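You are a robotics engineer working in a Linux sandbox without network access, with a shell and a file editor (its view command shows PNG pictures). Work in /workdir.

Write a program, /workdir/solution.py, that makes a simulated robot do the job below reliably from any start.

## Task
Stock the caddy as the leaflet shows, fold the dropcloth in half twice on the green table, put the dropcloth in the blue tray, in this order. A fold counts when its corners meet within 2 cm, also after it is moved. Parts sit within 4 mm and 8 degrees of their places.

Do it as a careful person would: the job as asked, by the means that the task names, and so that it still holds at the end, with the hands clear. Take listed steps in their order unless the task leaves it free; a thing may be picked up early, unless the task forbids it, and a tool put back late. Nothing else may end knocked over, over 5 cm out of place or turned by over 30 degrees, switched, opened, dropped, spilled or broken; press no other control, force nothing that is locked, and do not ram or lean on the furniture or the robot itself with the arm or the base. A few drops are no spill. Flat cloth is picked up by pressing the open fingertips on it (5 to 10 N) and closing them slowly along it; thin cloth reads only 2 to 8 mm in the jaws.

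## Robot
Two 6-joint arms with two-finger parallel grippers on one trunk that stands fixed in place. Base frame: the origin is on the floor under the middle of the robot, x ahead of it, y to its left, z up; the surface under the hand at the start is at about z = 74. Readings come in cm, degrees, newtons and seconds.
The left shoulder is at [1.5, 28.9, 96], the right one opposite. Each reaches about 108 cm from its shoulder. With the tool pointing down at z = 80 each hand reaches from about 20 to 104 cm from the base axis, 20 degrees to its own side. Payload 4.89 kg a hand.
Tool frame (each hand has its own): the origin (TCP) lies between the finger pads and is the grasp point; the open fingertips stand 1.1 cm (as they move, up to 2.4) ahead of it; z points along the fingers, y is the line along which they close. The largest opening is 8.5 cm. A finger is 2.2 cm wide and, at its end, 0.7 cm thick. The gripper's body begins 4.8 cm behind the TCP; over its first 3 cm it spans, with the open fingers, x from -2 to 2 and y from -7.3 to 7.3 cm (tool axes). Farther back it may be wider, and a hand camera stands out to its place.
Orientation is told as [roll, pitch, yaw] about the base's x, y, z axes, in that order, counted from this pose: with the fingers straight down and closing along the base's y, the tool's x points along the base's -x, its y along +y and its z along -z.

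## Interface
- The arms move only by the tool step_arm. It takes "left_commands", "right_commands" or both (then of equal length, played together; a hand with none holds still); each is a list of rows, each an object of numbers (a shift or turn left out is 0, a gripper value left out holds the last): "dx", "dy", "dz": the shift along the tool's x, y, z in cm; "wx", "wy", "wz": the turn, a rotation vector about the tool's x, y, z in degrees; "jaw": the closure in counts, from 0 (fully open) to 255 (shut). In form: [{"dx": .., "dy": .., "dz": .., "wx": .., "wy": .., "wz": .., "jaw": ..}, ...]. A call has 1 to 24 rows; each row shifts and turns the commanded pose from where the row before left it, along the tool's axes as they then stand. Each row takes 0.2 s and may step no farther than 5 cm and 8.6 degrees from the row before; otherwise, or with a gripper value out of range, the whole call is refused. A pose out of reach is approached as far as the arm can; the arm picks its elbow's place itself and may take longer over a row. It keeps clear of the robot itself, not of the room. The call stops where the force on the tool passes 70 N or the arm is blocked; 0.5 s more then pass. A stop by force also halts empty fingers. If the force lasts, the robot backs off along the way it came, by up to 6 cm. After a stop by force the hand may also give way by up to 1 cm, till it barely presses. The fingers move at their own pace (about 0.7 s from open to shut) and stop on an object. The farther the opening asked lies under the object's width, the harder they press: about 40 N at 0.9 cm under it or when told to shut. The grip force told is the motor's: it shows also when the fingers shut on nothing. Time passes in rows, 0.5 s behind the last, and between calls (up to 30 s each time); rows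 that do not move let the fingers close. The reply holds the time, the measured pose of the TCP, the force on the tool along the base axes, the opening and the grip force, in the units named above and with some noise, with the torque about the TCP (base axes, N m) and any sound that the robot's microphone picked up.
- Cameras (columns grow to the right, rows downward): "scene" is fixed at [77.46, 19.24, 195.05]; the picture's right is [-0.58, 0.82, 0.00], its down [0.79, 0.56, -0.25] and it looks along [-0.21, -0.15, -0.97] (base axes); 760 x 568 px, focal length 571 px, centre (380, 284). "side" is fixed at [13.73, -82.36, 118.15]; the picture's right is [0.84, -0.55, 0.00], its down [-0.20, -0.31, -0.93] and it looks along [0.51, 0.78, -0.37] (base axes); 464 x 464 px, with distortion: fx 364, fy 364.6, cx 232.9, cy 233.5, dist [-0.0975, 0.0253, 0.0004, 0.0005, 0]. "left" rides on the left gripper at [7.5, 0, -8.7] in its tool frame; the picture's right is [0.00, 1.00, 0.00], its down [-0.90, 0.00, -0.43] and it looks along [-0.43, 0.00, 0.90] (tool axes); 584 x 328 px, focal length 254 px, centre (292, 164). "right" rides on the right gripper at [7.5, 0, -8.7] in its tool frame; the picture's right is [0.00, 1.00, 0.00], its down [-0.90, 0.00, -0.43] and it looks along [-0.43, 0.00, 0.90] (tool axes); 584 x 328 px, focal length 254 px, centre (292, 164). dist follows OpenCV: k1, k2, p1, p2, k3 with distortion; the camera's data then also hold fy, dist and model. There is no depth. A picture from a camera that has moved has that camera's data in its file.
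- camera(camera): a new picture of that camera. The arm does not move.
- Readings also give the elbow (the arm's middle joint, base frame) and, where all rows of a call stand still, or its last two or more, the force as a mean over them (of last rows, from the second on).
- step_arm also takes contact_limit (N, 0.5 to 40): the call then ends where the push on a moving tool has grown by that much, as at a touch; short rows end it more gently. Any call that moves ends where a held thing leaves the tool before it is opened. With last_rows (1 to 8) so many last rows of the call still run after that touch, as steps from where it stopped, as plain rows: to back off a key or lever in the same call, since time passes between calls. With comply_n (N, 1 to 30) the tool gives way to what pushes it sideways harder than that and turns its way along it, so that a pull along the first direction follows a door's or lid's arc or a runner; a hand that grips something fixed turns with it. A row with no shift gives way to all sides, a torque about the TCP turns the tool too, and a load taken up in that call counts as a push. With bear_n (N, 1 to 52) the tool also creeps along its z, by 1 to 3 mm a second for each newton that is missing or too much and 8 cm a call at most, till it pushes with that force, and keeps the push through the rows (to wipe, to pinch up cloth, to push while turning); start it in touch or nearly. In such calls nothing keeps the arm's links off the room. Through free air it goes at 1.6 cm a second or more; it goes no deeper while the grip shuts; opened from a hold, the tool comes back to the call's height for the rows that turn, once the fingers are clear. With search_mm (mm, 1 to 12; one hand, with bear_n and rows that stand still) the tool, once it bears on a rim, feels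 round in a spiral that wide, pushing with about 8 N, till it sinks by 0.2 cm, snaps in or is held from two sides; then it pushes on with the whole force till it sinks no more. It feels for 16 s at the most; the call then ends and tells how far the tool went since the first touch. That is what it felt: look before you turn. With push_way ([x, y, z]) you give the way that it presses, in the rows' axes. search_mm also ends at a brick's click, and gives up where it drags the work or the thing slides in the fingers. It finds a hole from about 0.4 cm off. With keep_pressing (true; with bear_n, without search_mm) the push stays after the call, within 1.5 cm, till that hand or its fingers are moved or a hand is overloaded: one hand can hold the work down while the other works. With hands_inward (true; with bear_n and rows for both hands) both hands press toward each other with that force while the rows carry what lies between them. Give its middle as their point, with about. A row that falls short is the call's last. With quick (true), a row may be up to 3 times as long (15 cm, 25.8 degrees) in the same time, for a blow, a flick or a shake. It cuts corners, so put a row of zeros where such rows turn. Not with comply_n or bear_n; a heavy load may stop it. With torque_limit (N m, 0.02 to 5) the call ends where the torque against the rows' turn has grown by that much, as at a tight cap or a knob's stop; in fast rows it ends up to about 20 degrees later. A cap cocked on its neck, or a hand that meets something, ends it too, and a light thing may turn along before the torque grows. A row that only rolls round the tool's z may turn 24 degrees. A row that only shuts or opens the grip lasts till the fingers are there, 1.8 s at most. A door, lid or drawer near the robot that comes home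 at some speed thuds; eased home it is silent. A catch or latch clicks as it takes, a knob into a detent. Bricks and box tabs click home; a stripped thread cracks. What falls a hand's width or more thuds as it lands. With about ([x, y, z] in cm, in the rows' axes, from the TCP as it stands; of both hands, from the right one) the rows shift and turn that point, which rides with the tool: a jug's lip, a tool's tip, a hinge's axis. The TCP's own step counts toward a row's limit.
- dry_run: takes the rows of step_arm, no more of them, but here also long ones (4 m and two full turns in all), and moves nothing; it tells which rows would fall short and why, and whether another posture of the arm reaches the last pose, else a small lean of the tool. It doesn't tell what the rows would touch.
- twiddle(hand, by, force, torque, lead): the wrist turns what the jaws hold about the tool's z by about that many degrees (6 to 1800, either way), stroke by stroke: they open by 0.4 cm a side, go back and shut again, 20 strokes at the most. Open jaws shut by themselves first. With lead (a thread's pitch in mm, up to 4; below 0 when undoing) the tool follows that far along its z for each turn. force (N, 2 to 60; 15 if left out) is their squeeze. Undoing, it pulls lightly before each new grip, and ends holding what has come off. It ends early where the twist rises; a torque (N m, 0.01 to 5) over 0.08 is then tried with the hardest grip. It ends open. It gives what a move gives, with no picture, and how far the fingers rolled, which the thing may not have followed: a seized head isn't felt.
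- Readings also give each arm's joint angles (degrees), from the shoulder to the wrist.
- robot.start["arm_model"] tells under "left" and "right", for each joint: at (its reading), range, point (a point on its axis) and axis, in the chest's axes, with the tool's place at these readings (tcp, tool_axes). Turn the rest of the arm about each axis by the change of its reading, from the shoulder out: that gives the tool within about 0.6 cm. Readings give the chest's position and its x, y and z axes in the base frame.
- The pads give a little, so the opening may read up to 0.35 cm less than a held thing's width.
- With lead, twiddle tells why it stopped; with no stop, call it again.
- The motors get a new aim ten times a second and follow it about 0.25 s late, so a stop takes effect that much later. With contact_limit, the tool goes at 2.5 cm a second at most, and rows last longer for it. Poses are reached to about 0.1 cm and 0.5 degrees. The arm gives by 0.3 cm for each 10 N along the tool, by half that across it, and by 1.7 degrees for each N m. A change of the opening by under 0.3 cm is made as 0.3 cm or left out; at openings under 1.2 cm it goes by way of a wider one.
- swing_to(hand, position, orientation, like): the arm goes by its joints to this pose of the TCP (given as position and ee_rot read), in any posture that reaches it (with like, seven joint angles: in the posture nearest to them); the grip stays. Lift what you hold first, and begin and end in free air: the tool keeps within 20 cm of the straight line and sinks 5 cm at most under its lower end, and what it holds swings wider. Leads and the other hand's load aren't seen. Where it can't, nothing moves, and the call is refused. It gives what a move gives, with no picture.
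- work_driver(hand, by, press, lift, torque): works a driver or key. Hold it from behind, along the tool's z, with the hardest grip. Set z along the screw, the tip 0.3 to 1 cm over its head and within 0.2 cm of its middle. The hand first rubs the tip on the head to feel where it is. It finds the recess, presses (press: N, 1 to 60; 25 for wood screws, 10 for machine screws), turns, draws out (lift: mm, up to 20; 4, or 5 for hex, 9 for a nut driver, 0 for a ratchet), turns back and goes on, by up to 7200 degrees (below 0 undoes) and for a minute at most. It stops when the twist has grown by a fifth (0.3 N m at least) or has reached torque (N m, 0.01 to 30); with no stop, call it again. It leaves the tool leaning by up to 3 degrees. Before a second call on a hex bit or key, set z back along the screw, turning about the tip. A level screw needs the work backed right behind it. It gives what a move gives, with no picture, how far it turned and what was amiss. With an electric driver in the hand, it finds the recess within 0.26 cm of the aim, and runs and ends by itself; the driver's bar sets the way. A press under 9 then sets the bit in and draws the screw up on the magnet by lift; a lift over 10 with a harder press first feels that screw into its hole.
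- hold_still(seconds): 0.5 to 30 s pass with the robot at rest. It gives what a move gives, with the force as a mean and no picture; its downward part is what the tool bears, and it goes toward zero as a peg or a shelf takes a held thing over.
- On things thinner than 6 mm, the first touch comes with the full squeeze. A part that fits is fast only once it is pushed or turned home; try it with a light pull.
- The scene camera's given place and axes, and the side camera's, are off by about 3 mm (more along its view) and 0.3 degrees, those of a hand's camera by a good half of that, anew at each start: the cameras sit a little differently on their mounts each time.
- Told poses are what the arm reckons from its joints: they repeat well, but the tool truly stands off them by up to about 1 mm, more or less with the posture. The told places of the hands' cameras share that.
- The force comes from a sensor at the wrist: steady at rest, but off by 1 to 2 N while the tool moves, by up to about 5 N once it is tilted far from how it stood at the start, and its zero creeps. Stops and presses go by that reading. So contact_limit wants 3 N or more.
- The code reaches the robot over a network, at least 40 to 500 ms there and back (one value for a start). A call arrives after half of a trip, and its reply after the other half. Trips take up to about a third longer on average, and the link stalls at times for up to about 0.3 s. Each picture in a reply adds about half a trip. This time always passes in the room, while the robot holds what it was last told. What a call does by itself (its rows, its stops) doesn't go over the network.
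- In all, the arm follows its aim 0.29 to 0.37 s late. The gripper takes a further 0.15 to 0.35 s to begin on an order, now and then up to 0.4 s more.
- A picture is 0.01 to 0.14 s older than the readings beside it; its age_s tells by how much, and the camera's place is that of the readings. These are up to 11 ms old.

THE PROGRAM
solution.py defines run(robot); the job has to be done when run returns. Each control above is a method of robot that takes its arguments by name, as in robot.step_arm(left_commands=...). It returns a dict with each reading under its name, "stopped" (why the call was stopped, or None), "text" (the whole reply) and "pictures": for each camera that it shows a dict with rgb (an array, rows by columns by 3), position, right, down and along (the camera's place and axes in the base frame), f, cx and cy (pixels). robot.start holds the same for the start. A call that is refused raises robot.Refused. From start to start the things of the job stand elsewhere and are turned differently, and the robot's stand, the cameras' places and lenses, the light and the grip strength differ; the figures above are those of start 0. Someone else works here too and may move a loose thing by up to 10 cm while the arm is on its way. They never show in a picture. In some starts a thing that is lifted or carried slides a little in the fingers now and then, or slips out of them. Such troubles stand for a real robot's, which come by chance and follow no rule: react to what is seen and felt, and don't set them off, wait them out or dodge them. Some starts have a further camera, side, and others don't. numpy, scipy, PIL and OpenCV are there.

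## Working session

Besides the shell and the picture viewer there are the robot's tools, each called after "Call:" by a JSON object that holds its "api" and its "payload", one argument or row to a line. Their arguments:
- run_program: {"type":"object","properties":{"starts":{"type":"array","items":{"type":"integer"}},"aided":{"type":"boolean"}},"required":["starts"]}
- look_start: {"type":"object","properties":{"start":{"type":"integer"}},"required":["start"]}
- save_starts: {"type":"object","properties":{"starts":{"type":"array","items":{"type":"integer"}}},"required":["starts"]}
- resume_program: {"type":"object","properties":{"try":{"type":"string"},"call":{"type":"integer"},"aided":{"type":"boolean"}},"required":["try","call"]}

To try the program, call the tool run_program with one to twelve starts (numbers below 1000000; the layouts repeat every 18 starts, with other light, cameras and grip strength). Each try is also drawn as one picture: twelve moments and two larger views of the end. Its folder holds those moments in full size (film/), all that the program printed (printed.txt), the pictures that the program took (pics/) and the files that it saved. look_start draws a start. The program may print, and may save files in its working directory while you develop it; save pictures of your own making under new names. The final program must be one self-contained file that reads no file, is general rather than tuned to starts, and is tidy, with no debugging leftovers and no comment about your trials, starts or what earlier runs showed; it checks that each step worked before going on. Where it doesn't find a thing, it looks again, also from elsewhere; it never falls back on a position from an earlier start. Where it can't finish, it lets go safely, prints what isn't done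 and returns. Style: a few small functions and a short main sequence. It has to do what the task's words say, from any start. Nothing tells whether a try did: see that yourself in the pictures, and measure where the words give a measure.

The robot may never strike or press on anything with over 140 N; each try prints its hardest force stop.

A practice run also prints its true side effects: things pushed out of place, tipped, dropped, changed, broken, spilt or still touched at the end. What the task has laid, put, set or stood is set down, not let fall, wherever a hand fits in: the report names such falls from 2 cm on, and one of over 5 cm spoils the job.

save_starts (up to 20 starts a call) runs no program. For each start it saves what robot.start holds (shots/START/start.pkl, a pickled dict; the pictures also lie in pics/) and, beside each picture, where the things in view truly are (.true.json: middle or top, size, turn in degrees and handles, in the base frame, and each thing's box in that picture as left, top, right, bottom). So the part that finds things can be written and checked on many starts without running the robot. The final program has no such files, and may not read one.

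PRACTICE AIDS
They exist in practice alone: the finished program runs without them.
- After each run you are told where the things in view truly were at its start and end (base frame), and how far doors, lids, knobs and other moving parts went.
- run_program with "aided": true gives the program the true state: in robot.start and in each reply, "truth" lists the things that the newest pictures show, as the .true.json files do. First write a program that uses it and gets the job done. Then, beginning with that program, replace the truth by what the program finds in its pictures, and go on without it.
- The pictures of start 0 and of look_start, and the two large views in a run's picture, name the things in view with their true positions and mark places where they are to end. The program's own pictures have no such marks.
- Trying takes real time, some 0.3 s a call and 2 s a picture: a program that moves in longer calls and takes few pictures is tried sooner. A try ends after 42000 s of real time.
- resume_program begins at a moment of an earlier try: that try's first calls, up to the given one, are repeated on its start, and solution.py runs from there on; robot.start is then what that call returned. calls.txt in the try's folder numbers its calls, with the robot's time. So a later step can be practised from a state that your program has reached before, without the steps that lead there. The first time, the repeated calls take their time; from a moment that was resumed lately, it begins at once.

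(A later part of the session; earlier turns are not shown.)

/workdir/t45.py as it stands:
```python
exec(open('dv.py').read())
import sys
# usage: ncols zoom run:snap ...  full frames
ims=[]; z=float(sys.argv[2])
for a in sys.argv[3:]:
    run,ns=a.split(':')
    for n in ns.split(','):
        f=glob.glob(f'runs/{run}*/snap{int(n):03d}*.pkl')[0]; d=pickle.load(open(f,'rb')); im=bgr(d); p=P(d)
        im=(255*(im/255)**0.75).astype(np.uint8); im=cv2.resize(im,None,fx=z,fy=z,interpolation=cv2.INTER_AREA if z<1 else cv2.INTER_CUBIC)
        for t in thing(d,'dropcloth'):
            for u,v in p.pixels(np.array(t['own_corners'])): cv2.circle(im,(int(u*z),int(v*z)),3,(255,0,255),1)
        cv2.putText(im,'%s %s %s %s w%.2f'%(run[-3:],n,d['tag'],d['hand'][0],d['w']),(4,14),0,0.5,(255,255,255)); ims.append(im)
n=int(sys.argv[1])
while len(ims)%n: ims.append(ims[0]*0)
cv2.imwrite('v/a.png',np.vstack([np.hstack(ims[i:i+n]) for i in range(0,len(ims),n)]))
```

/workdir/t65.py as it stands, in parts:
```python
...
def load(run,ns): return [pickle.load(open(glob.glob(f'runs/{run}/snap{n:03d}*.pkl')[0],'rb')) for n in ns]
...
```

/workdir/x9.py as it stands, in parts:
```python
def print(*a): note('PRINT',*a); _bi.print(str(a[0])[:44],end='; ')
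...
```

```bash
cd /workdir && python3 - <<'E'
import glob,pickle
for s in range(150,162):
    last=None; out=[]
    for f in sorted(glob.glob(f'runs/036_start{s}/snap*.pkl')):
        d=pickle.load(open(f,'rb'))
        for t in d['truth'] or []:
            if 'tray' in t['name']:
                k=(*[v for kk,v in t.items() if kk in('top','top_centre','middle','centre','top_middle')],t.get('yaw'))
                if last is None and s==150: print(t)
                if k!=last: out.append((f.split('snap')[1][:3],k))
                last=k
    print(s,out)
E
python3 t45.py 2 1.0 036_start150:60,63,64,65
```

```text
{'name': 'blue tray', 'top': [72.7, 48.2, 74.4], 'size': [24.3, 32.3], 'yaw': -84.0}
150 [('001', ([72.7, 48.2, 74.4], -84.0)), ('001', ([72.7, 48.2, 76.0], -84.0)), ('002', ([72.7, 48.2, 74.4], -84.0)), ('002', ([72.7, 48.2, 76.0], -84.0)), ('003', ([72.7, 48.2, 74.4], -84.0)), ('003', ([72.7, 48.2, 76.0], -84.0)), ('004', ([72.7, 48.2, 74.4], -84.0)), ('004', ([72.7, 48.2, 76.0], -84.0)), ('005', ([72.7, 48.2, 74.4], -84.0)), ('005', ([72.7, 48.2, 76.0], -84.0)), ('006', ([72.7, 48.2, 74.4], -84.0)), ('006', ([72.7, 48.2, 76.0], -84.0)), ('007', ([72.7, 48.2, 74.4], -84.0)), ('007', ([72.7, 48.2, 76.0], -84.0)), ('008', ([72.7, 48.2, 74.4], -84.0)), ('008', ([72.7, 48.2, 76.0], -84.0)), ('009', ([72.7, 48.2, 74.4], -84.0)), ('009', ([72.7, 48.2, 76.0], -84.0)), ('010', ([72.7, 48.2, 74.4], -84.0)), ('010', ([72.7, 48.2, 76.0], -84.0)), ('011', ([72.7, 48.2, 74.4], -84.0)), ('011', ([72.7, 48.2, 76.0], -84.0)), ('012', ([72.7, 48.2, 74.4], -84.0)), ('012', ([72.7, 48.2, 76.0], -84.0)), ('013', ([72.7, 48.2, 74.4], -84.0)), ('013', ([72.7, 48.2, 76.0], -84.0)), ('014', ([72.7, 48.2, 74.4], -84.0)), ('014', ([72.7, 48.2, 76.0], -84.0)), ('015', ([72.7, 48.2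, 74.4], -84.0)), ('015', ([72.7, 48.2, 76.0], -84.0)), ('016', ([72.7, 48.2, 74.4], -84.0)), ('016', ([72.7, 48.2, 76.0], -84.0)), ('017', ([72.7, 48.2, 74.4], -84.0)), ('017', ([72.7, 48.2, 76.0], -84.0)), ('018', ([72.7, 48.2, 74.4], -84.0)), ('018', ([72.7, 48.2, 76.0], -84.0)), ('019', ([72.7, 48.2, 74.4], -84.0)), ('019', ([72.7, 48.2, 76.0], -84.0)), ('020', ([72.7, 48.2, 74.4], -84.0)), ('020', ([72.7, 48.2, 76.0], -84.0)), ('021', ([72.7, 48.2, 74.4], -84.0)), ('021', ([72.7, 48.2, 76.0], -84.0)), ('022', ([72.7, 48.2, 74.4], -84.0)), ('022', ([72.7, 48.2, 76.0], -84.0)), ('023', ([72.7, 48.2, 74.4], -84.0)), ('023', ([72.7, 48.2, 76.0], -84.0)), ('024', ([72.7, 48.2, 74.4], -84.0)), ('024', ([72.7, 48.2, 76.0], -84.0)), ('025', ([72.7, 48.2, 74.4], -84.0)), ('025', ([72.7, 48.2, 76.0], -84.0)), ('026', ([72.7, 48.2, 74.4], -84.0)), ('026', ([72.7, 48.2, 76.0], -84.0)), ('027', ([72.7, 48.2, 74.4], -84.0)), ('027', ([72.7, 48.2, 76.0], -84.0)), ('028', ([72.7, 48.2, 74.4], -84.0)), ('028', ([72.7, 48.2, 76.0], -84.0)), ('029', ([72.7, 48.2, 74.4], -84.0)), ('029', ([72.7, 48.2, 76.0], -84.0)), ('030', ([72.7, 48.2, 74.4], -84.0)), ('030', ([72.7, 48.2, 76.0], -84.0)), ('031', ([72.7, 48.2, 74.4], -84.0)), ('031', ([72.7, 48.2, 76.0], -84.0)), ('032', ([72.7, 48.2, 74.4], -84.0)), ('032', ([72.7, 48.2, 76.0], -84.0)), ('033', ([72.7, 48.2, 74.4], -84.0)), ('033', ([72.7, 48.2, 76.0], -84.0)), ('034', ([72.7, 48.2, 74.4], -84.0)), ('034', ([72.7, 48.2, 76.0], -84.0)), ('035', ([72.7, 48.2, 74.4], -84.0)), ('035', ([72.7, 48.2, 76.0], -84.0)), ('036', ([72.7, 48.2, 74.4], -84.0)), ('036', ([72.7, 48.2, 76.0], -84.0)), ('037', ([72.7, 48.2, 74.4], -84.0)), ('037', ([72.7, 48.2, 76.0], -84.0)), ('038', ([72.7, 48.2, 74.4], -84.0)), ('038', ([72.7, 48.2, 76.0], -84.0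)), ('039', ([72.7, 48.2, 74.4], -84.0)), ('039', ([72.7, 48.2, 76.0], -84.0)), ('040', ([72.7, 48.2, 74.4], -84.0)), ('040', ([72.7, 48.2, 76.0], -84.0)), ('041', ([72.7, 48.2, 74.4], -84.0)), ('041', ([72.7, 48.2, 76.0], -84.0)), ('042', ([72.7, 48.2, 74.4], -84.0)), ('042', ([72.7, 48.2, 76.0], -84.0)), ('043', ([72.7, 48.2, 74.4], -84.0)), ('043', ([72.7, 48.2, 76.0], -84.0)), ('044', ([72.7, 48.2, 74.4], -84.0)), ('044', ([72.7, 48.2, 76.0], -84.0)), ('045', ([72.7, 48.2, 74.4], -84.0)), ('045', ([72.7, 48.2, 76.0], -84.0)), ('046', ([72.7, 48.2, 74.4], -84.0)), ('046', ([72.7, 48.2, 76.0], -84.0)), ('047', ([72.7, 48.2, 74.4], -84.0)), ('047', ([72.7, 48.2, 76.0], -84.0)), ('048', ([72.7, 48.2, 74.4], -84.0)), ('048', ([72.7, 48.2, 76.0], -84.0)), ('049', ([72.7, 48.2, 74.4], -84.0)), ('049', ([72.7, 48.2, 76.0], -84.0)), ('050', ([72.7, 48.2, 74.4], -84.0)), ('050', ([72.7, 48.2, 76.0], -84.0)), ('051', ([72.7, 48.2, 74.4], -84.0)), ('051', ([72.7, 48.2, 76.0], -84.0)), ('052', ([72.7, 48.2, 74.4], -84.0)), ('052', ([72.7, 48.2, 76.0], -84.0)), ('053', ([72.7, 48.2, 74.4], -84.0)), ('053', ([72.7, 48.2, 76.0], -84.0)), ('054', ([72.7, 48.2, 74.4], -84.0)), ('056', ([72.7, 48.2, 76.0], -84.0)), ('057', ([72.7, 48.2, 74.4], -84.0)), ('057', ([72.7, 48.2, 76.0], -84.0)), ('058', ([72.7, 48.2, 74.4], -84.0)), ('062', ([72.7, 48.2, 76.0], -84.0)), ('063', ([72.7, 48.2, 74.4], -84.0)), ('063', ([72.7, 48.2, 76.0], -84.0)), ('064', ([71.4, 46.0, 74.4], -79.0)), ('066', ([71.4, 46.0, 76.0], -79.0)), ('067', ([71.4, 46.0, 74.4], -79.0)), ('067', ([71.4, 46.0, 76.0], -79.0)), ('068', ([71.4, 46.0, 74.4], -79.0)), ('074', ([71.4, 46.0, 76.0], -79.0)), ('075', ([71.4, 46.0, 74.4], -79.0)), ('075', ([71.4, 46.0, 76.0], -79.0)), ('076', ([71.4, 46.0, 74.4], -79.0)), ('076', ([71.4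, 46.0, 76.0], -79.0)), ('077', ([71.4, 46.0, 74.4], -79.0)), ('077', ([71.4, 46.0, 76.0], -79.0)), ('078', ([71.4, 46.0, 74.4], -79.0)), ('082', ([71.4, 46.0, 76.0], -79.0)), ('083', ([71.4, 46.0, 74.4], -79.0)), ('083', ([71.4, 46.0, 76.0], -79.0)), ('084', ([71.4, 46.0, 74.4], -79.0)), ('088', ([71.4, 46.0, 76.0], -79.0)), ('089', ([71.4, 46.0, 74.4], -79.0)), ('089', ([71.4, 46.0, 76.0], -79.0)), ('090', ([71.4, 46.0, 74.4], -79.0)), ('093', ([71.4, 46.0, 76.0], -79.0)), ('094', ([71.4, 46.0, 74.4], -79.0)), ('094', ([71.4, 46.0, 76.0], -79.0)), ('095', ([71.4, 46.0, 74.4], -79.0)), ('095', ([71.4, 46.0, 76.0], -79.0)), ('096', ([71.4, 46.0, 74.4], -79.0)), ('099', ([71.4, 46.0, 76.0], -79.0)), ('100', ([71.4, 46.0, 74.4], -79.0)), ('101', ([71.4, 46.0, 76.0], -79.0)), ('102', ([71.4, 46.0, 74.4], -79.0)), ('102', ([71.4, 46.0, 76.0], -79.0))]
151 [('001', ([48.4, 49.5, 74.4], -73.0)), ('001', ([48.4, 49.5, 76.0], -73.0)), ('002', ([48.4, 49.5, 74.4], -73.0)), ('002', ([48.4, 49.5, 76.0], -73.0)), ('003', ([48.4, 49.5, 74.4], -73.0)), ('003', ([48.4, 49.5, 76.0], -73.0)), ('004', ([48.4, 49.5, 74.4], -73.0)), ('004', ([48.4, 49.5, 76.0], -73.0)), ('005', ([48.4, 49.5, 74.4], -73.0)), ('005', ([48.4, 49.5, 76.0], -73.0)), ('006', ([48.4, 49.5, 74.4], -73.0)), ('006', ([48.4, 49.5, 76.0], -73.0)), ('007', ([48.4, 49.5, 74.4], -73.0)), ('007', ([48.4, 49.5, 76.0], -73.0)), ('008', ([48.4, 49.5, 74.4], -73.0)), ('008', ([48.4, 49.5, 76.0], -73.0)), ('009', ([48.4, 49.5, 74.4], -73.0)), ('009', ([48.4, 49.5, 76.0], -73.0)), ('010', ([48.4, 49.5, 74.4], -73.0)), ('010', ([48.4, 49.5, 76.0], -73.0)), ('011', ([48.4, 49.5, 74.4], -73.0)), ('011', ([48.4, 49.5, 76.0], -73.0)), ('012', ([48.4, 49.5, 74.4], -73.0)), ('012', ([48.4, 49.5, 76.0], -73.0)), ('013', ([48.4, 49.5, 74.4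], -73.0)), ('013', ([48.4, 49.5, 76.0], -73.0)), ('014', ([48.4, 49.5, 74.4], -73.0)), ('014', ([48.4, 49.5, 76.0], -73.0)), ('015', ([48.4, 49.5, 74.4], -73.0)), ('015', ([48.4, 49.5, 76.0], -73.0)), ('016', ([48.4, 49.5, 74.4], -73.0)), ('016', ([48.4, 49.5, 76.0], -73.0)), ('017', ([48.4, 49.5, 74.4], -73.0)), ('017', ([48.4, 49.5, 76.0], -73.0)), ('018', ([48.4, 49.5, 74.4], -73.0)), ('018', ([48.4, 49.5, 76.0], -73.0)), ('019', ([48.4, 49.5, 74.4], -73.0)), ('019', ([48.4, 49.5, 76.0], -73.0)), ('020', ([48.4, 49.5, 74.4], -73.0)), ('020', ([48.4, 49.5, 76.0], -73.0)), ('021', ([48.4, 49.5, 74.4], -73.0)), ('021', ([48.4, 49.5, 76.0], -73.0)), ('022', ([48.4, 49.5, 74.4], -73.0)), ('022', ([48.4, 49.5, 76.0], -73.0)), ('023', ([48.4, 49.5, 74.4], -73.0)), ('023', ([48.4, 49.5, 76.0], -73.0)), ('024', ([48.4, 49.5, 74.4], -73.0)), ('024', ([48.4, 49.5, 76.0], -73.0)), ('025', ([48.4, 49.5, 74.4], -73.0)), ('025', ([48.4, 49.5, 76.0], -73.0)), ('026', ([48.4, 49.5, 74.4], -73.0)), ('026', ([48.4, 49.5, 76.0], -73.0)), ('027', ([48.4, 49.5, 74.4], -73.0)), ('027', ([48.4, 49.5, 76.0], -73.0)), ('028', ([48.4, 49.5, 74.4], -73.0)), ('028', ([48.4, 49.5, 76.0], -73.0)), ('029', ([48.4, 49.5, 74.4], -73.0)), ('029', ([48.4, 49.5, 76.0], -73.0)), ('030', ([48.4, 49.5, 74.4], -73.0)), ('030', ([48.4, 49.5, 76.0], -73.0)), ('031', ([48.4, 49.5, 74.4], -73.0)), ('031', ([48.4, 49.5, 76.0], -73.0)), ('032', ([48.4, 49.5, 74.4], -73.0)), ('032', ([48.4, 49.5, 76.0], -73.0)), ('033', ([48.4, 49.5, 74.4], -73.0)), ('033', ([48.4, 49.5, 76.0], -73.0)), ('034', ([48.4, 49.5, 74.4], -73.0)), ('034', ([48.4, 49.5, 76.0], -73.0)), ('035', ([48.4, 49.5, 74.4], -73.0)), ('035', ([48.4, 49.5, 76.0], -73.0)), ('036', ([48.4, 49.5, 74.4], -73.0)), ('036', ([48.4, 49.5, 76.0], -73.0)), ('037',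 ([48.4, 49.5, 74.4], -73.0)), ('037', ([48.4, 49.5, 76.0], -73.0)), ('038', ([48.4, 49.5, 74.4], -73.0)), ('038', ([48.4, 49.5, 76.0], -73.0)), ('039', ([48.4, 49.5, 74.4], -73.0)), ('039', ([48.4, 49.5, 76.0], -73.0)), ('040', ([48.4, 49.5, 74.4], -73.0)), ('040', ([48.4, 49.5, 76.0], -73.0)), ('041', ([48.4, 49.5, 74.4], -73.0)), ('041', ([48.4, 49.5, 76.0], -73.0)), ('042', ([48.4, 49.5, 74.4], -73.0)), ('042', ([48.4, 49.5, 76.0], -73.0)), ('043', ([48.4, 49.5, 74.4], -73.0)), ('043', ([48.4, 49.5, 76.0], -73.0)), ('044', ([48.4, 49.5, 74.4], -73.0)), ('044', ([48.4, 49.5, 76.0], -73.0)), ('045', ([48.4, 49.5, 74.4], -73.0)), ('045', ([48.4, 49.5, 76.0], -73.0)), ('046', ([48.4, 49.5, 74.4], -73.0)), ('046', ([48.4, 49.5, 76.0], -73.0)), ('047', ([48.4, 49.5, 74.4], -73.0)), ('047', ([48.4, 49.5, 76.0], -73.0)), ('048', ([48.4, 49.5, 74.4], -73.0)), ('048', ([48.4, 49.5, 76.0], -73.0)), ('049', ([48.4, 49.5, 74.4], -73.0)), ('049', ([48.4, 49.5, 76.0], -73.0)), ('050', ([48.4, 49.5, 74.4], -73.0)), ('050', ([48.4, 49.5, 76.0], -73.0)), ('051', ([48.4, 49.5, 74.4], -73.0)), ('051', ([48.4, 49.5, 76.0], -73.0)), ('052', ([48.4, 49.5, 74.4], -73.0)), ('052', ([48.4, 49.5, 76.0], -73.0)), ('053', ([48.4, 49.5, 74.4], -73.0)), ('053', ([48.4, 49.5, 76.0], -73.0)), ('054', ([48.4, 49.5, 74.4], -73.0)), ('054', ([48.4, 49.5, 76.0], -73.0)), ('055', ([48.4, 49.5, 74.4], -73.0)), ('063', ([48.4, 49.5, 76.0], -73.0)), ('064', ([48.4, 49.5, 74.4], -73.0)), ('064', ([48.4, 49.5, 76.0], -73.0)), ('065', ([48.4, 49.5, 74.4], -73.0)), ('074', ([48.4, 49.5, 76.0], -73.0)), ('075', ([48.4, 49.5, 74.4], -73.0)), ('075', ([48.4, 49.5, 76.0], -73.0)), ('076', ([48.4, 49.5, 74.4], -73.0)), ('078', ([48.4, 49.5, 76.0], -73.0)), ('079', ([48.4, 49.5, 74.4], -73.0)), ('079', ([48.4, 49.5,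 76.0], -73.0)), ('080', ([48.4, 49.5, 74.4], -73.0)), ('089', ([48.4, 49.5, 76.0], -73.0)), ('090', ([48.4, 49.5, 74.4], -73.0)), ('090', ([48.4, 49.5, 76.0], -73.0)), ('091', ([48.4, 49.5, 74.4], -73.0)), ('097', ([48.4, 49.5, 76.0], -73.0)), ('098', ([48.4, 49.5, 74.4], -73.0)), ('098', ([48.4, 49.5, 76.0], -73.0)), ('099', ([48.4, 49.5, 74.4], -73.0)), ('105', ([48.4, 49.5, 76.0], -73.0)), ('106', ([48.4, 49.5, 74.4], -73.0)), ('106', ([48.4, 49.5, 76.0], -73.0)), ('107', ([48.4, 49.5, 74.4], -73.0)), ('109', ([48.4, 49.5, 76.0], -73.0)), ('110', ([48.4, 49.5, 74.4], -73.0)), ('110', ([48.4, 49.5, 76.0], -73.0)), ('111', ([48.4, 49.5, 74.4], -73.0)), ('114', ([48.4, 49.5, 76.0], -73.0)), ('115', ([48.4, 49.5, 74.4], -73.0)), ('115', ([48.4, 49.5, 76.0], -73.0)), ('116', ([48.4, 49.5, 74.4], -73.0)), ('116', ([48.4, 49.5, 76.0], -73.0)), ('117', ([48.4, 49.5, 74.4], -73.0)), ('120', ([48.4, 49.5, 76.0], -73.0)), ('121', ([48.4, 49.5, 74.4], -73.0)), ('121', ([48.4, 49.5, 76.0], -73.0)), ('122', ([48.4, 49.5, 74.4], -73.0)), ('123', ([48.4, 49.5, 76.0], -73.0)), ('124', ([48.4, 49.5, 74.4], -73.0)), ('124', ([48.4, 49.5, 76.0], -73.0))]
152 [('001', ([63.5, 52.2, 74.4], -113.0)), ('001', ([63.5, 52.2, 76.0], -113.0)), ('002', ([63.5, 52.2, 74.4], -113.0)), ('002', ([63.5, 52.2, 76.0], -113.0)), ('003', ([63.5, 52.2, 74.4], -113.0)), ('003', ([63.5, 52.2, 76.0], -113.0)), ('004', ([63.5, 52.2, 74.4], -113.0)), ('004', ([63.5, 52.2, 76.0], -113.0)), ('005', ([63.5, 52.2, 74.4], -113.0)), ('005', ([63.5, 52.2, 76.0], -113.0)), ('006', ([63.5, 52.2, 74.4], -113.0)), ('006', ([63.5, 52.2, 76.0], -113.0)), ('007', ([63.5, 52.2, 74.4], -113.0)), ('007', ([63.5, 52.2, 76.0], -113.0)), ('008', ([63.5, 52.2, 74.4], -113.0)), ('008', ([63.5, 52.2, 76.0], -113.0)), ('009', ([63.5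, 52.2, 74.4], -113.0)), ('009', ([63.5, 52.2, 76.0], -113.0)), ('010', ([63.5, 52.2, 74.4], -113.0)), ('010', ([63.5, 52.2, 76.0], -113.0)), ('011', ([63.5, 52.2, 74.4], -113.0)), ('011', ([63.5, 52.2, 76.0], -113.0)), ('012', ([63.5, 52.2, 74.4], -113.0)), ('012', ([63.5, 52.2, 76.0], -113.0)), ('013', ([63.5, 52.2, 74.4], -113.0)), ('013', ([63.5, 52.2, 76.0], -113.0)), ('014', ([63.5, 52.2, 74.4], -113.0)), ('014', ([63.5, 52.2, 76.0], -113.0)), ('015', ([63.5, 52.2, 74.4], -113.0)), ('015', ([63.5, 52.2, 76.0], -113.0)), ('016', ([63.5, 52.2, 74.4], -113.0)), ('016', ([63.5, 52.2, 76.0], -113.0)), ('017', ([63.5, 52.2, 74.4], -113.0)), ('017', ([63.5, 52.2, 76.0], -113.0)), ('018', ([63.5, 52.2, 74.4], -113.0)), ('018', ([63.5, 52.2, 76.0], -113.0)), ('019', ([63.5, 52.2, 74.4], -113.0)), ('019', ([63.5, 52.2, 76.0], -113.0)), ('020', ([63.5, 52.2, 74.4], -113.0)), ('020', ([63.5, 52.2, 76.0], -113.0)), ('021', ([63.5, 52.2, 74.4], -113.0)), ('021', ([63.5, 52.2, 76.0], -113.0)), ('022', ([63.5, 52.2, 74.4], -113.0)), ('022', ([63.5, 52.2, 76.0], -113.0)), ('023', ([63.5, 52.2, 74.4], -113.0)), ('023', ([63.5, 52.2, 76.0], -113.0)), ('024', ([63.5, 52.2, 74.4], -113.0)), ('024', ([63.5, 52.2, 76.0], -113.0)), ('025', ([63.5, 52.2, 74.4], -113.0)), ('025', ([63.5, 52.2, 76.0], -113.0)), ('026', ([63.5, 52.2, 74.4], -113.0)), ('026', ([63.5, 52.2, 76.0], -113.0)), ('027', ([63.5, 52.2, 74.4], -113.0)), ('027', ([63.5, 52.2, 76.0], -113.0)), ('028', ([63.5, 52.2, 74.4], -113.0)), ('028', ([63.5, 52.2, 76.0], -113.0)), ('029', ([63.5, 52.2, 74.4], -113.0)), ('029', ([63.5, 52.2, 76.0], -113.0)), ('030', ([63.5, 52.2, 74.4], -113.0)), ('030', ([63.5, 52.2, 76.0], -113.0)), ('031', ([63.5, 52.2, 74.4], -113.0)), ('031', ([63.5, 52.2, 76.0], -113.0)), ('032', ([63.5, 52.2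, 74.4], -113.0)), ('032', ([63.5, 52.2, 76.0], -113.0)), ('033', ([63.5, 52.2, 74.4], -113.0)), ('033', ([63.5, 52.2, 76.0], -113.0)), ('034', ([63.5, 52.2, 74.4], -113.0)), ('034', ([63.5, 52.2, 76.0], -113.0)), ('035', ([63.5, 52.2, 74.4], -113.0)), ('035', ([63.5, 52.2, 76.0], -113.0)), ('036', ([63.5, 52.2, 74.4], -113.0)), ('036', ([63.5, 52.2, 76.0], -113.0)), ('037', ([63.5, 52.2, 74.4], -113.0)), ('037', ([63.5, 52.2, 76.0], -113.0)), ('038', ([63.5, 52.2, 74.4], -113.0)), ('038', ([63.5, 52.2, 76.0], -113.0)), ('039', ([63.5, 52.2, 74.4], -113.0)), ('039', ([63.5, 52.2, 76.0], -113.0)), ('040', ([63.5, 52.2, 74.4], -113.0)), ('040', ([63.5, 52.2, 76.0], -113.0)), ('041', ([63.5, 52.2, 74.4], -113.0)), ('041', ([63.5, 52.2, 76.0], -113.0)), ('042', ([63.5, 52.2, 74.4], -113.0)), ('042', ([63.5, 52.2, 76.0], -113.0)), ('043', ([63.5, 52.2, 74.4], -113.0)), ('043', ([63.5, 52.2, 76.0], -113.0)), ('044', ([63.5, 52.2, 74.4], -113.0)), ('044', ([63.5, 52.2, 76.0], -113.0)), ('045', ([63.5, 52.2, 74.4], -113.0)), ('045', ([63.5, 52.2, 76.0], -113.0)), ('046', ([63.5, 52.2, 74.4], -113.0)), ('046', ([63.5, 52.2, 76.0], -113.0)), ('047', ([63.5, 52.2, 74.4], -113.0)), ('047', ([63.5, 52.2, 76.0], -113.0)), ('048', ([63.5, 52.2, 74.4], -113.0)), ('048', ([63.5, 52.2, 76.0], -113.0)), ('049', ([63.5, 52.2, 74.4], -113.0)), ('049', ([63.5, 52.2, 76.0], -113.0)), ('050', ([63.5, 52.2, 74.4], -113.0)), ('050', ([63.5, 52.2, 76.0], -113.0)), ('051', ([63.5, 52.2, 74.4], -113.0)), ('051', ([63.5, 52.2, 76.0], -113.0)), ('052', ([63.5, 52.2, 74.4], -113.0)), ('052', ([63.5, 52.2, 76.0], -113.0)), ('053', ([63.5, 52.2, 74.4], -113.0)), ('053', ([63.5, 52.2, 76.0], -113.0)), ('054', ([63.5, 52.2, 74.4], -113.0)), ('054', ([63.5, 52.2, 76.0], -113.0)), ('055', ([63.5, 52.2, 74.4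], -113.0)), ('055', ([63.5, 52.2, 76.0], -113.0)), ('056', ([63.5, 52.2, 74.4], -113.0)), ('056', ([63.5, 52.2, 76.0], -113.0)), ('057', ([63.5, 52.2, 74.4], -113.0)), ('057', ([63.5, 52.2, 76.0], -113.0)), ('058', ([63.5, 52.2, 74.4], -113.0)), ('058', ([63.5, 52.2, 76.0], -113.0)), ('059', ([63.5, 52.2, 74.4], -113.0)), ('059', ([63.5, 52.2, 76.0], -113.0)), ('060', ([63.5, 52.2, 74.4], -113.0)), ('060', ([63.5, 52.2, 76.0], -113.0)), ('061', ([63.5, 52.2, 74.4], -113.0)), ('061', ([63.5, 52.2, 76.0], -113.0)), ('062', ([63.5, 52.2, 74.4], -113.0)), ('062', ([63.5, 52.2, 76.0], -113.0)), ('063', ([63.5, 52.2, 74.4], -113.0)), ('063', ([63.5, 52.2, 76.0], -113.0)), ('064', ([63.5, 52.2, 74.4], -113.0)), ('064', ([63.5, 52.2, 76.0], -113.0)), ('065', ([63.5, 52.2, 74.4], -113.0)), ('065', ([63.5, 52.2, 76.0], -113.0)), ('066', ([63.5, 52.2, 74.4], -113.0)), ('066', ([63.5, 52.2, 76.0], -113.0)), ('067', ([63.5, 52.2, 74.4], -113.0)), ('067', ([63.5, 52.2, 76.0], -113.0)), ('068', ([63.5, 52.2, 74.4], -113.0)), ('068', ([63.5, 52.2, 76.0], -113.0)), ('069', ([63.5, 52.2, 74.4], -113.0)), ('069', ([63.5, 52.2, 76.0], -113.0)), ('070', ([63.5, 52.2, 74.4], -113.0)), ('070', ([63.5, 52.2, 76.0], -113.0)), ('071', ([63.5, 52.2, 74.4], -113.0)), ('071', ([63.5, 52.2, 76.0], -113.0)), ('072', ([63.5, 52.2, 74.4], -113.0)), ('072', ([63.5, 52.2, 76.0], -113.0)), ('073', ([63.5, 52.2, 74.4], -113.0)), ('073', ([63.5, 52.2, 76.0], -113.0)), ('074', ([63.5, 52.2, 74.4], -113.0)), ('074', ([63.5, 52.2, 76.0], -113.0)), ('075', ([63.5, 52.2, 74.4], -113.0)), ('075', ([63.5, 52.2, 76.0], -113.0)), ('076', ([63.5, 52.2, 74.4], -113.0)), ('076', ([63.5, 52.2, 76.0], -113.0)), ('077', ([63.5, 52.2, 74.4], -113.0)), ('077', ([63.5, 52.2, 76.0], -113.0)), ('078', ([63.5, 52.2, 74.4], -113.0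)), ('078', ([63.5, 52.2, 76.0], -113.0)), ('079', ([63.5, 52.2, 74.4], -113.0)), ('079', ([63.5, 52.2, 76.0], -113.0)), ('080', ([63.5, 52.2, 74.4], -113.0)), ('080', ([63.5, 52.2, 76.0], -113.0)), ('081', ([63.5, 52.2, 74.4], -113.0)), ('081', ([63.5, 52.2, 76.0], -113.0)), ('082', ([63.5, 52.2, 74.4], -113.0)), ('082', ([63.5, 52.2, 76.0], -113.0)), ('083', ([63.5, 52.2, 74.4], -113.0)), ('083', ([63.5, 52.2, 76.0], -113.0)), ('084', ([63.5, 52.2, 74.4], -113.0)), ('084', ([63.5, 52.2, 76.0], -113.0)), ('085', ([63.5, 52.2, 74.4], -113.0)), ('085', ([63.5, 52.2, 76.0], -113.0)), ('086', ([63.5, 52.2, 74.4], -113.0)), ('086', ([63.5, 52.2, 76.0], -113.0)), ('087', ([63.5, 52.2, 74.4], -113.0)), ('087', ([63.5, 52.2, 76.0], -113.0)), ('088', ([63.5, 52.2, 74.4], -113.0)), ('088', ([63.5, 52.2, 76.0], -113.0)), ('089', ([63.5, 52.2, 74.4], -113.0)), ('089', ([63.5, 52.2, 76.0], -113.0)), ('090', ([63.5, 52.2, 74.4], -113.0)), ('090', ([63.5, 52.2, 76.0], -113.0)), ('091', ([63.5, 52.2, 74.4], -113.0)), ('091', ([63.5, 52.2, 76.0], -113.0)), ('092', ([63.5, 52.2, 74.4], -113.0)), ('092', ([63.5, 52.2, 76.0], -113.0)), ('093', ([63.5, 52.2, 74.4], -113.0)), ('093', ([63.5, 52.2, 76.0], -113.0)), ('094', ([63.5, 52.2, 74.4], -113.0)), ('094', ([63.5, 52.2, 76.0], -113.0)), ('095', ([63.5, 52.2, 74.4], -113.0)), ('095', ([63.5, 52.2, 76.0], -113.0)), ('096', ([63.5, 52.2, 74.4], -113.0)), ('096', ([63.5, 52.2, 76.0], -113.0)), ('097', ([63.5, 52.2, 74.4], -113.0)), ('097', ([63.5, 52.2, 76.0], -113.0)), ('098', ([63.5, 52.2, 74.4], -113.0)), ('098', ([63.5, 52.2, 76.0], -113.0)), ('099', ([63.5, 52.2, 74.4], -113.0)), ('099', ([63.5, 52.2, 76.0], -113.0)), ('100', ([63.5, 52.2, 74.4], -113.0)), ('100', ([63.5, 52.2, 76.0], -113.0)), ('101', ([63.5, 52.2, 74.4], -113.0)), ('101',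 ([63.5, 52.2, 76.0], -113.0)), ('102', ([63.5, 52.2, 74.4], -113.0)), ('102', ([63.5, 52.2, 76.0], -113.0)), ('103', ([63.5, 52.2, 74.4], -113.0)), ('103', ([63.5, 52.2, 76.0], -113.0)), ('104', ([63.5, 52.2, 74.4], -113.0)), ('104', ([63.5, 52.2, 76.0], -113.0)), ('105', ([63.5, 52.2, 74.4], -113.0)), ('105', ([63.5, 52.2, 76.0], -113.0)), ('106', ([63.5, 52.2, 74.4], -113.0)), ('106', ([63.5, 52.2, 76.0], -113.0)), ('107', ([63.5, 52.2, 74.4], -113.0)), ('107', ([63.5, 52.2, 76.0], -113.0)), ('108', ([63.5, 52.2, 74.4], -113.0)), ('108', ([63.5, 52.2, 76.0], -113.0)), ('109', ([63.5, 52.2, 74.4], -113.0)), ('109', ([63.5, 52.2, 76.0], -113.0)), ('110', ([63.5, 52.2, 74.4], -113.0)), ('110', ([63.5, 52.2, 76.0], -113.0)), ('111', ([63.5, 52.2, 74.4], -113.0)), ('111', ([63.5, 52.2, 76.0], -113.0)), ('112', ([63.5, 52.2, 74.4], -113.0)), ('112', ([63.5, 52.2, 76.0], -113.0)), ('113', ([63.5, 52.2, 74.4], -113.0)), ('113', ([63.5, 52.2, 76.0], -113.0)), ('114', ([63.5, 52.2, 74.4], -113.0)), ('114', ([63.5, 52.2, 76.0], -113.0)), ('115', ([63.5, 52.2, 74.4], -113.0)), ('115', ([63.5, 52.2, 76.0], -113.0)), ('116', ([63.5, 52.2, 74.4], -113.0)), ('116', ([63.5, 52.2, 76.0], -113.0)), ('117', ([63.5, 52.2, 74.4], -113.0)), ('117', ([63.5, 52.2, 76.0], -113.0)), ('118', ([63.5, 52.2, 74.4], -113.0)), ('118', ([63.5, 52.2, 76.0], -113.0)), ('119', ([63.5, 52.2, 74.4], -113.0)), ('119', ([63.5, 52.2, 76.0], -113.0)), ('120', ([63.5, 52.2, 74.4], -113.0)), ('120', ([63.5, 52.2, 76.0], -113.0)), ('121', ([63.5, 52.2, 74.4], -113.0)), ('121', ([63.5, 52.2, 76.0], -113.0)), ('122', ([63.5, 52.2, 74.4], -113.0)), ('122', ([63.5, 52.2, 76.0], -113.0))]
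< truncated lines 5-12 >
..., -84.0)), ('021', ([63.0, 45.2, 76.0], -84.0)), ('022', ([63.0, 45.2, 74.4], -84.0)), ('022', ([63.0, 45.2, 76.0], -84.0)), ('023', ([63.0, 45.2, 74.4], -84.0)), ('023', ([63.0, 45.2, 76.0], -84.0)), ('024', ([63.0, 45.2, 74.4], -84.0)), ('024', ([63.0, 45.2, 76.0], -84.0)), ('025', ([63.0, 45.2, 74.4], -84.0)), ('025', ([63.0, 45.2, 76.0], -84.0)), ('026', ([63.0, 45.2, 74.4], -84.0)), ('026', ([63.0, 45.2, 76.0], -84.0)), ('027', ([63.0, 45.2, 74.4], -84.0)), ('027', ([63.0, 45.2, 76.0], -84.0)), ('028', ([63.0, 45.2, 74.4], -84.0)), ('028', ([63.0, 45.2, 76.0], -84.0)), ('029', ([63.0, 45.2, 74.4], -84.0)), ('029', ([63.0, 45.2, 76.0], -84.0)), ('030', ([63.0, 45.2, 74.4], -84.0)), ('030', ([63.0, 45.2, 76.0], -84.0)), ('031', ([63.0, 45.2, 74.4], -84.0)), ('031', ([63.0, 45.2, 76.0], -84.0)), ('032', ([63.0, 45.2, 74.4], -84.0)), ('032', ([63.0, 45.2, 76.0], -84.0)), ('033', ([63.0, 45.2, 74.4], -84.0)), ('033', ([63.0, 45.2, 76.0], -84.0)), ('034', ([63.0, 45.2, 74.4], -84.0)), ('034', ([63.0, 45.2, 76.0], -84.0)), ('035', ([63.0, 45.2, 74.4], -84.0)), ('035', ([63.0, 45.2, 76.0], -84.0)), ('036', ([63.0, 45.2, 74.4], -84.0)), ('036', ([63.0, 45.2, 76.0], -84.0)), ('037', ([63.0, 45.2, 74.4], -84.0)), ('037', ([63.0, 45.2, 76.0], -84.0)), ('038', ([63.0, 45.2, 74.4], -84.0)), ('038', ([63.0, 45.2, 76.0], -84.0)), ('039', ([63.0, 45.2, 74.4], -84.0)), ('039', ([63.0, 45.2, 76.0], -84.0)), ('040', ([63.0, 45.2, 74.4], -84.0)), ('040', ([63.0, 45.2, 76.0], -84.0)), ('041', ([63.0, 45.2, 74.4], -84.0)), ('041', ([63.0, 45.2, 76.0], -84.0)), ('042', ([63.0, 45.2, 74.4], -84.0)), ('042', ([63.0, 45.2, 76.0], -84.0)), ('043', ([63.0, 45.2, 74.4], -84.0)), ('043', ([63.0, 45.2, 76.0], -84.0)), ('044', ([63.0, 45.2, 74.4], -84.0)), ('044', ([63.0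, 45.2, 76.0], -84.0)), ('045', ([63.0, 45.2, 74.4], -84.0)), ('045', ([63.0, 45.2, 76.0], -84.0)), ('046', ([63.0, 45.2, 74.4], -84.0)), ('046', ([63.0, 45.2, 76.0], -84.0)), ('047', ([63.0, 45.2, 74.4], -84.0)), ('047', ([63.0, 45.2, 76.0], -84.0)), ('048', ([63.0, 45.2, 74.4], -84.0)), ('048', ([63.0, 45.2, 76.0], -84.0)), ('049', ([63.0, 45.2, 74.4], -84.0)), ('051', ([63.0, 45.2, 76.0], -84.0)), ('052', ([63.0, 45.2, 74.4], -84.0)), ('052', ([63.0, 45.2, 76.0], -84.0)), ('053', ([63.0, 45.2, 74.4], -84.0)), ('057', ([63.0, 45.2, 76.0], -84.0)), ('058', ([63.0, 45.2, 74.4], -84.0)), ('058', ([63.0, 45.2, 76.0], -84.0)), ('059', ([63.0, 45.2, 74.4], -84.0)), ('059', ([63.0, 45.2, 76.0], -84.0)), ('060', ([63.0, 45.2, 74.4], -84.0)), ('060', ([63.0, 45.2, 76.0], -84.0)), ('061', ([63.0, 45.2, 74.4], -84.0)), ('065', ([63.0, 45.2, 76.0], -84.0)), ('066', ([63.0, 45.2, 74.4], -84.0)), ('066', ([63.0, 45.2, 76.0], -84.0)), ('067', ([63.0, 45.2, 74.4], -84.0)), ('071', ([63.0, 45.2, 76.0], -84.0)), ('072', ([63.0, 45.2, 74.4], -84.0)), ('072', ([63.0, 45.2, 76.0], -84.0)), ('073', ([63.0, 45.2, 74.4], -84.0)), ('077', ([63.0, 45.2, 76.0], -84.0)), ('078', ([63.0, 45.2, 74.4], -84.0)), ('078', ([63.0, 45.2, 76.0], -84.0)), ('079', ([63.0, 45.2, 74.4], -84.0)), ('082', ([63.0, 45.2, 76.0], -84.0)), ('083', ([63.0, 45.2, 74.4], -84.0)), ('083', ([63.0, 45.2, 76.0], -84.0)), ('084', ([63.0, 45.2, 74.4], -84.0)), ('086', ([63.0, 45.2, 76.0], -84.0)), ('087', ([63.0, 45.2, 74.4], -84.0)), ('087', ([63.0, 45.2, 76.0], -84.0)), ('088', ([63.0, 45.2, 74.4], -84.0)), ('090', ([63.0, 45.2, 76.0], -84.0)), ('091', ([63.0, 45.2, 74.4], -84.0)), ('091', ([63.0, 45.2, 76.0], -84.0)), ('092', ([63.0, 45.2, 74.4], -84.0)), ('094', ([63.0, 45.2, 76.0], -84.0)), ('095', ([63.0, 45.2, 74.4],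 -84.0)), ('095', ([63.0, 45.2, 76.0], -84.0)), ('096', ([63.0, 45.2, 74.4], -84.0)), ('098', ([63.0, 45.2, 76.0], -84.0)), ('099', ([63.0, 45.2, 74.4], -84.0)), ('099', ([63.0, 45.2, 76.0], -84.0)), ('100', ([63.0, 45.2, 74.4], -84.0)), ('104', ([63.0, 45.2, 76.0], -84.0)), ('105', ([63.0, 45.2, 74.4], -84.0)), ('105', ([63.0, 45.2, 76.0], -84.0)), ('106', ([63.0, 45.2, 74.4], -84.0)), ('108', ([63.0, 45.2, 76.0], -84.0)), ('109', ([63.0, 45.2, 74.4], -84.0)), ('109', ([63.0, 45.2, 76.0], -84.0))]
161 [('001', ([65.5, 53.4, 74.4], -88.0)), ('001', ([65.5, 53.4, 76.0], -88.0)), ('002', ([65.5, 53.4, 74.4], -88.0)), ('002', ([65.5, 53.4, 76.0], -88.0)), ('003', ([65.5, 53.4, 74.4], -88.0)), ('003', ([65.5, 53.4, 76.0], -88.0)), ('004', ([65.5, 53.4, 74.4], -88.0)), ('004', ([65.5, 53.4, 76.0], -88.0)), ('005', ([65.5, 53.4, 74.4], -88.0)), ('005', ([65.5, 53.4, 76.0], -88.0)), ('006', ([65.5, 53.4, 74.4], -88.0)), ('006', ([65.5, 53.4, 76.0], -88.0)), ('007', ([65.5, 53.4, 74.4], -88.0)), ('007', ([65.5, 53.4, 76.0], -88.0)), ('008', ([65.5, 53.4, 74.4], -88.0)), ('008', ([65.5, 53.4, 76.0], -88.0)), ('009', ([65.5, 53.4, 74.4], -88.0)), ('009', ([65.5, 53.4, 76.0], -88.0)), ('010', ([65.5, 53.4, 74.4], -88.0)), ('010', ([65.5, 53.4, 76.0], -88.0)), ('011', ([65.5, 53.4, 74.4], -88.0)), ('011', ([65.5, 53.4, 76.0], -88.0)), ('012', ([65.5, 53.4, 74.4], -88.0)), ('012', ([65.5, 53.4, 76.0], -88.0)), ('013', ([65.5, 53.4, 74.4], -88.0)), ('013', ([65.5, 53.4, 76.0], -88.0)), ('014', ([65.5, 53.4, 74.4], -88.0)), ('014', ([65.5, 53.4, 76.0], -88.0)), ('015', ([65.5, 53.4, 74.4], -88.0)), ('015', ([65.5, 53.4, 76.0], -88.0)), ('016', ([65.5, 53.4, 74.4], -88.0)), ('016', ([65.5, 53.4, 76.0], -88.0)), ('017', ([65.5, 53.4, 74.4], -88.0)), ('017', ([65.5, 53.4, 76.0], -88.0)),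 ('018', ([65.5, 53.4, 74.4], -88.0)), ('018', ([65.5, 53.4, 76.0], -88.0)), ('019', ([65.5, 53.4, 74.4], -88.0)), ('019', ([65.5, 53.4, 76.0], -88.0)), ('020', ([65.5, 53.4, 74.4], -88.0)), ('020', ([65.5, 53.4, 76.0], -88.0)), ('021', ([65.5, 53.4, 74.4], -88.0)), ('021', ([65.5, 53.4, 76.0], -88.0)), ('022', ([65.5, 53.4, 74.4], -88.0)), ('022', ([65.5, 53.4, 76.0], -88.0)), ('023', ([65.5, 53.4, 74.4], -88.0)), ('023', ([65.5, 53.4, 76.0], -88.0)), ('024', ([65.5, 53.4, 74.4], -88.0)), ('024', ([65.5, 53.4, 76.0], -88.0)), ('025', ([65.5, 53.4, 74.4], -88.0)), ('025', ([65.5, 53.4, 76.0], -88.0)), ('026', ([65.5, 53.4, 74.4], -88.0)), ('026', ([65.5, 53.4, 76.0], -88.0)), ('027', ([65.5, 53.4, 74.4], -88.0)), ('027', ([65.5, 53.4, 76.0], -88.0)), ('028', ([65.5, 53.4, 74.4], -88.0)), ('028', ([65.5, 53.4, 76.0], -88.0)), ('029', ([65.5, 53.4, 74.4], -88.0)), ('029', ([65.5, 53.4, 76.0], -88.0)), ('030', ([65.5, 53.4, 74.4], -88.0)), ('030', ([65.5, 53.4, 76.0], -88.0)), ('031', ([65.5, 53.4, 74.4], -88.0)), ('031', ([65.5, 53.4, 76.0], -88.0)), ('032', ([65.5, 53.4, 74.4], -88.0)), ('032', ([65.5, 53.4, 76.0], -88.0)), ('033', ([65.5, 53.4, 74.4], -88.0)), ('033', ([65.5, 53.4, 76.0], -88.0)), ('034', ([65.5, 53.4, 74.4], -88.0)), ('034', ([65.5, 53.4, 76.0], -88.0)), ('035', ([65.5, 53.4, 74.4], -88.0)), ('035', ([65.5, 53.4, 76.0], -88.0)), ('036', ([65.5, 53.4, 74.4], -88.0)), ('036', ([65.5, 53.4, 76.0], -88.0)), ('037', ([65.5, 53.4, 74.4], -88.0)), ('037', ([65.5, 53.4, 76.0], -88.0)), ('038', ([65.5, 53.4, 74.4], -88.0)), ('038', ([65.5, 53.4, 76.0], -88.0)), ('039', ([65.5, 53.4, 74.4], -88.0)), ('039', ([65.5, 53.4, 76.0], -88.0)), ('040', ([65.5, 53.4, 74.4], -88.0)), ('040', ([65.5, 53.4, 76.0], -88.0)), ('041', ([65.5, 53.4, 74.4], -88.0)), ('041', ([65.5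, 53.4, 76.0], -88.0)), ('042', ([65.5, 53.4, 74.4], -88.0)), ('042', ([65.5, 53.4, 76.0], -88.0)), ('043', ([65.5, 53.4, 74.4], -88.0)), ('043', ([65.5, 53.4, 76.0], -88.0)), ('044', ([65.5, 53.4, 74.4], -88.0)), ('044', ([65.5, 53.4, 76.0], -88.0)), ('045', ([65.5, 53.4, 74.4], -88.0)), ('045', ([65.5, 53.4, 76.0], -88.0)), ('046', ([65.5, 53.4, 74.4], -88.0)), ('046', ([65.5, 53.4, 76.0], -88.0)), ('047', ([65.5, 53.4, 74.4], -88.0)), ('049', ([65.5, 53.4, 76.0], -88.0)), ('050', ([65.5, 53.4, 74.4], -88.0)), ('050', ([65.5, 53.4, 76.0], -88.0)), ('051', ([65.5, 53.4, 74.4], -88.0)), ('055', ([65.5, 53.4, 76.0], -88.0)), ('056', ([65.5, 53.4, 74.4], -88.0)), ('056', ([65.5, 53.4, 76.0], -88.0)), ('057', ([65.5, 53.4, 74.4], -88.0)), ('064', ([65.5, 53.4, 76.0], -88.0)), ('065', ([65.5, 53.4, 74.4], -88.0)), ('065', ([65.5, 53.4, 76.0], -88.0)), ('066', ([65.5, 53.4, 74.4], -88.0)), ('069', ([65.5, 53.4, 76.0], -88.0)), ('070', ([65.5, 53.4, 74.4], -88.0)), ('070', ([65.5, 53.4, 76.0], -88.0)), ('071', ([65.5, 53.4, 74.4], -88.0)), ('077', ([65.5, 53.4, 76.0], -88.0)), ('078', ([65.5, 53.4, 74.4], -88.0)), ('078', ([65.5, 53.4, 76.0], -88.0)), ('079', ([65.5, 53.4, 74.4], -88.0)), ('086', ([65.5, 53.4, 76.0], -88.0)), ('087', ([65.5, 53.4, 74.4], -88.0)), ('087', ([65.5, 53.4, 76.0], -88.0)), ('088', ([65.5, 53.4, 74.4], -88.0)), ('095', ([65.5, 53.4, 76.0], -88.0)), ('096', ([65.5, 53.4, 74.4], -88.0)), ('096', ([65.5, 53.4, 76.0], -88.0)), ('097', ([65.5, 53.4, 74.4], -88.0)), ('099', ([65.5, 53.4, 76.0], -88.0)), ('100', ([65.5, 53.4, 74.4], -88.0)), ('100', ([65.5, 53.4, 76.0], -88.0)), ('101', ([65.5, 53.4, 74.4], -88.0)), ('105', ([65.5, 53.4, 76.0], -88.0)), ('106', ([65.5, 53.4, 74.4], -88.0)), ('106', ([65.5, 53.4, 76.0], -88.0)), ('107', ([65.5, 53.4, 74.4],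 -88.0)), ('107', ([65.5, 53.4, 76.0], -88.0)), ('108', ([65.5, 53.4, 74.4], -88.0)), ('108', ([65.5, 53.4, 76.0], -88.0)), ('109', ([65.5, 53.4, 74.4], -88.0))]
```

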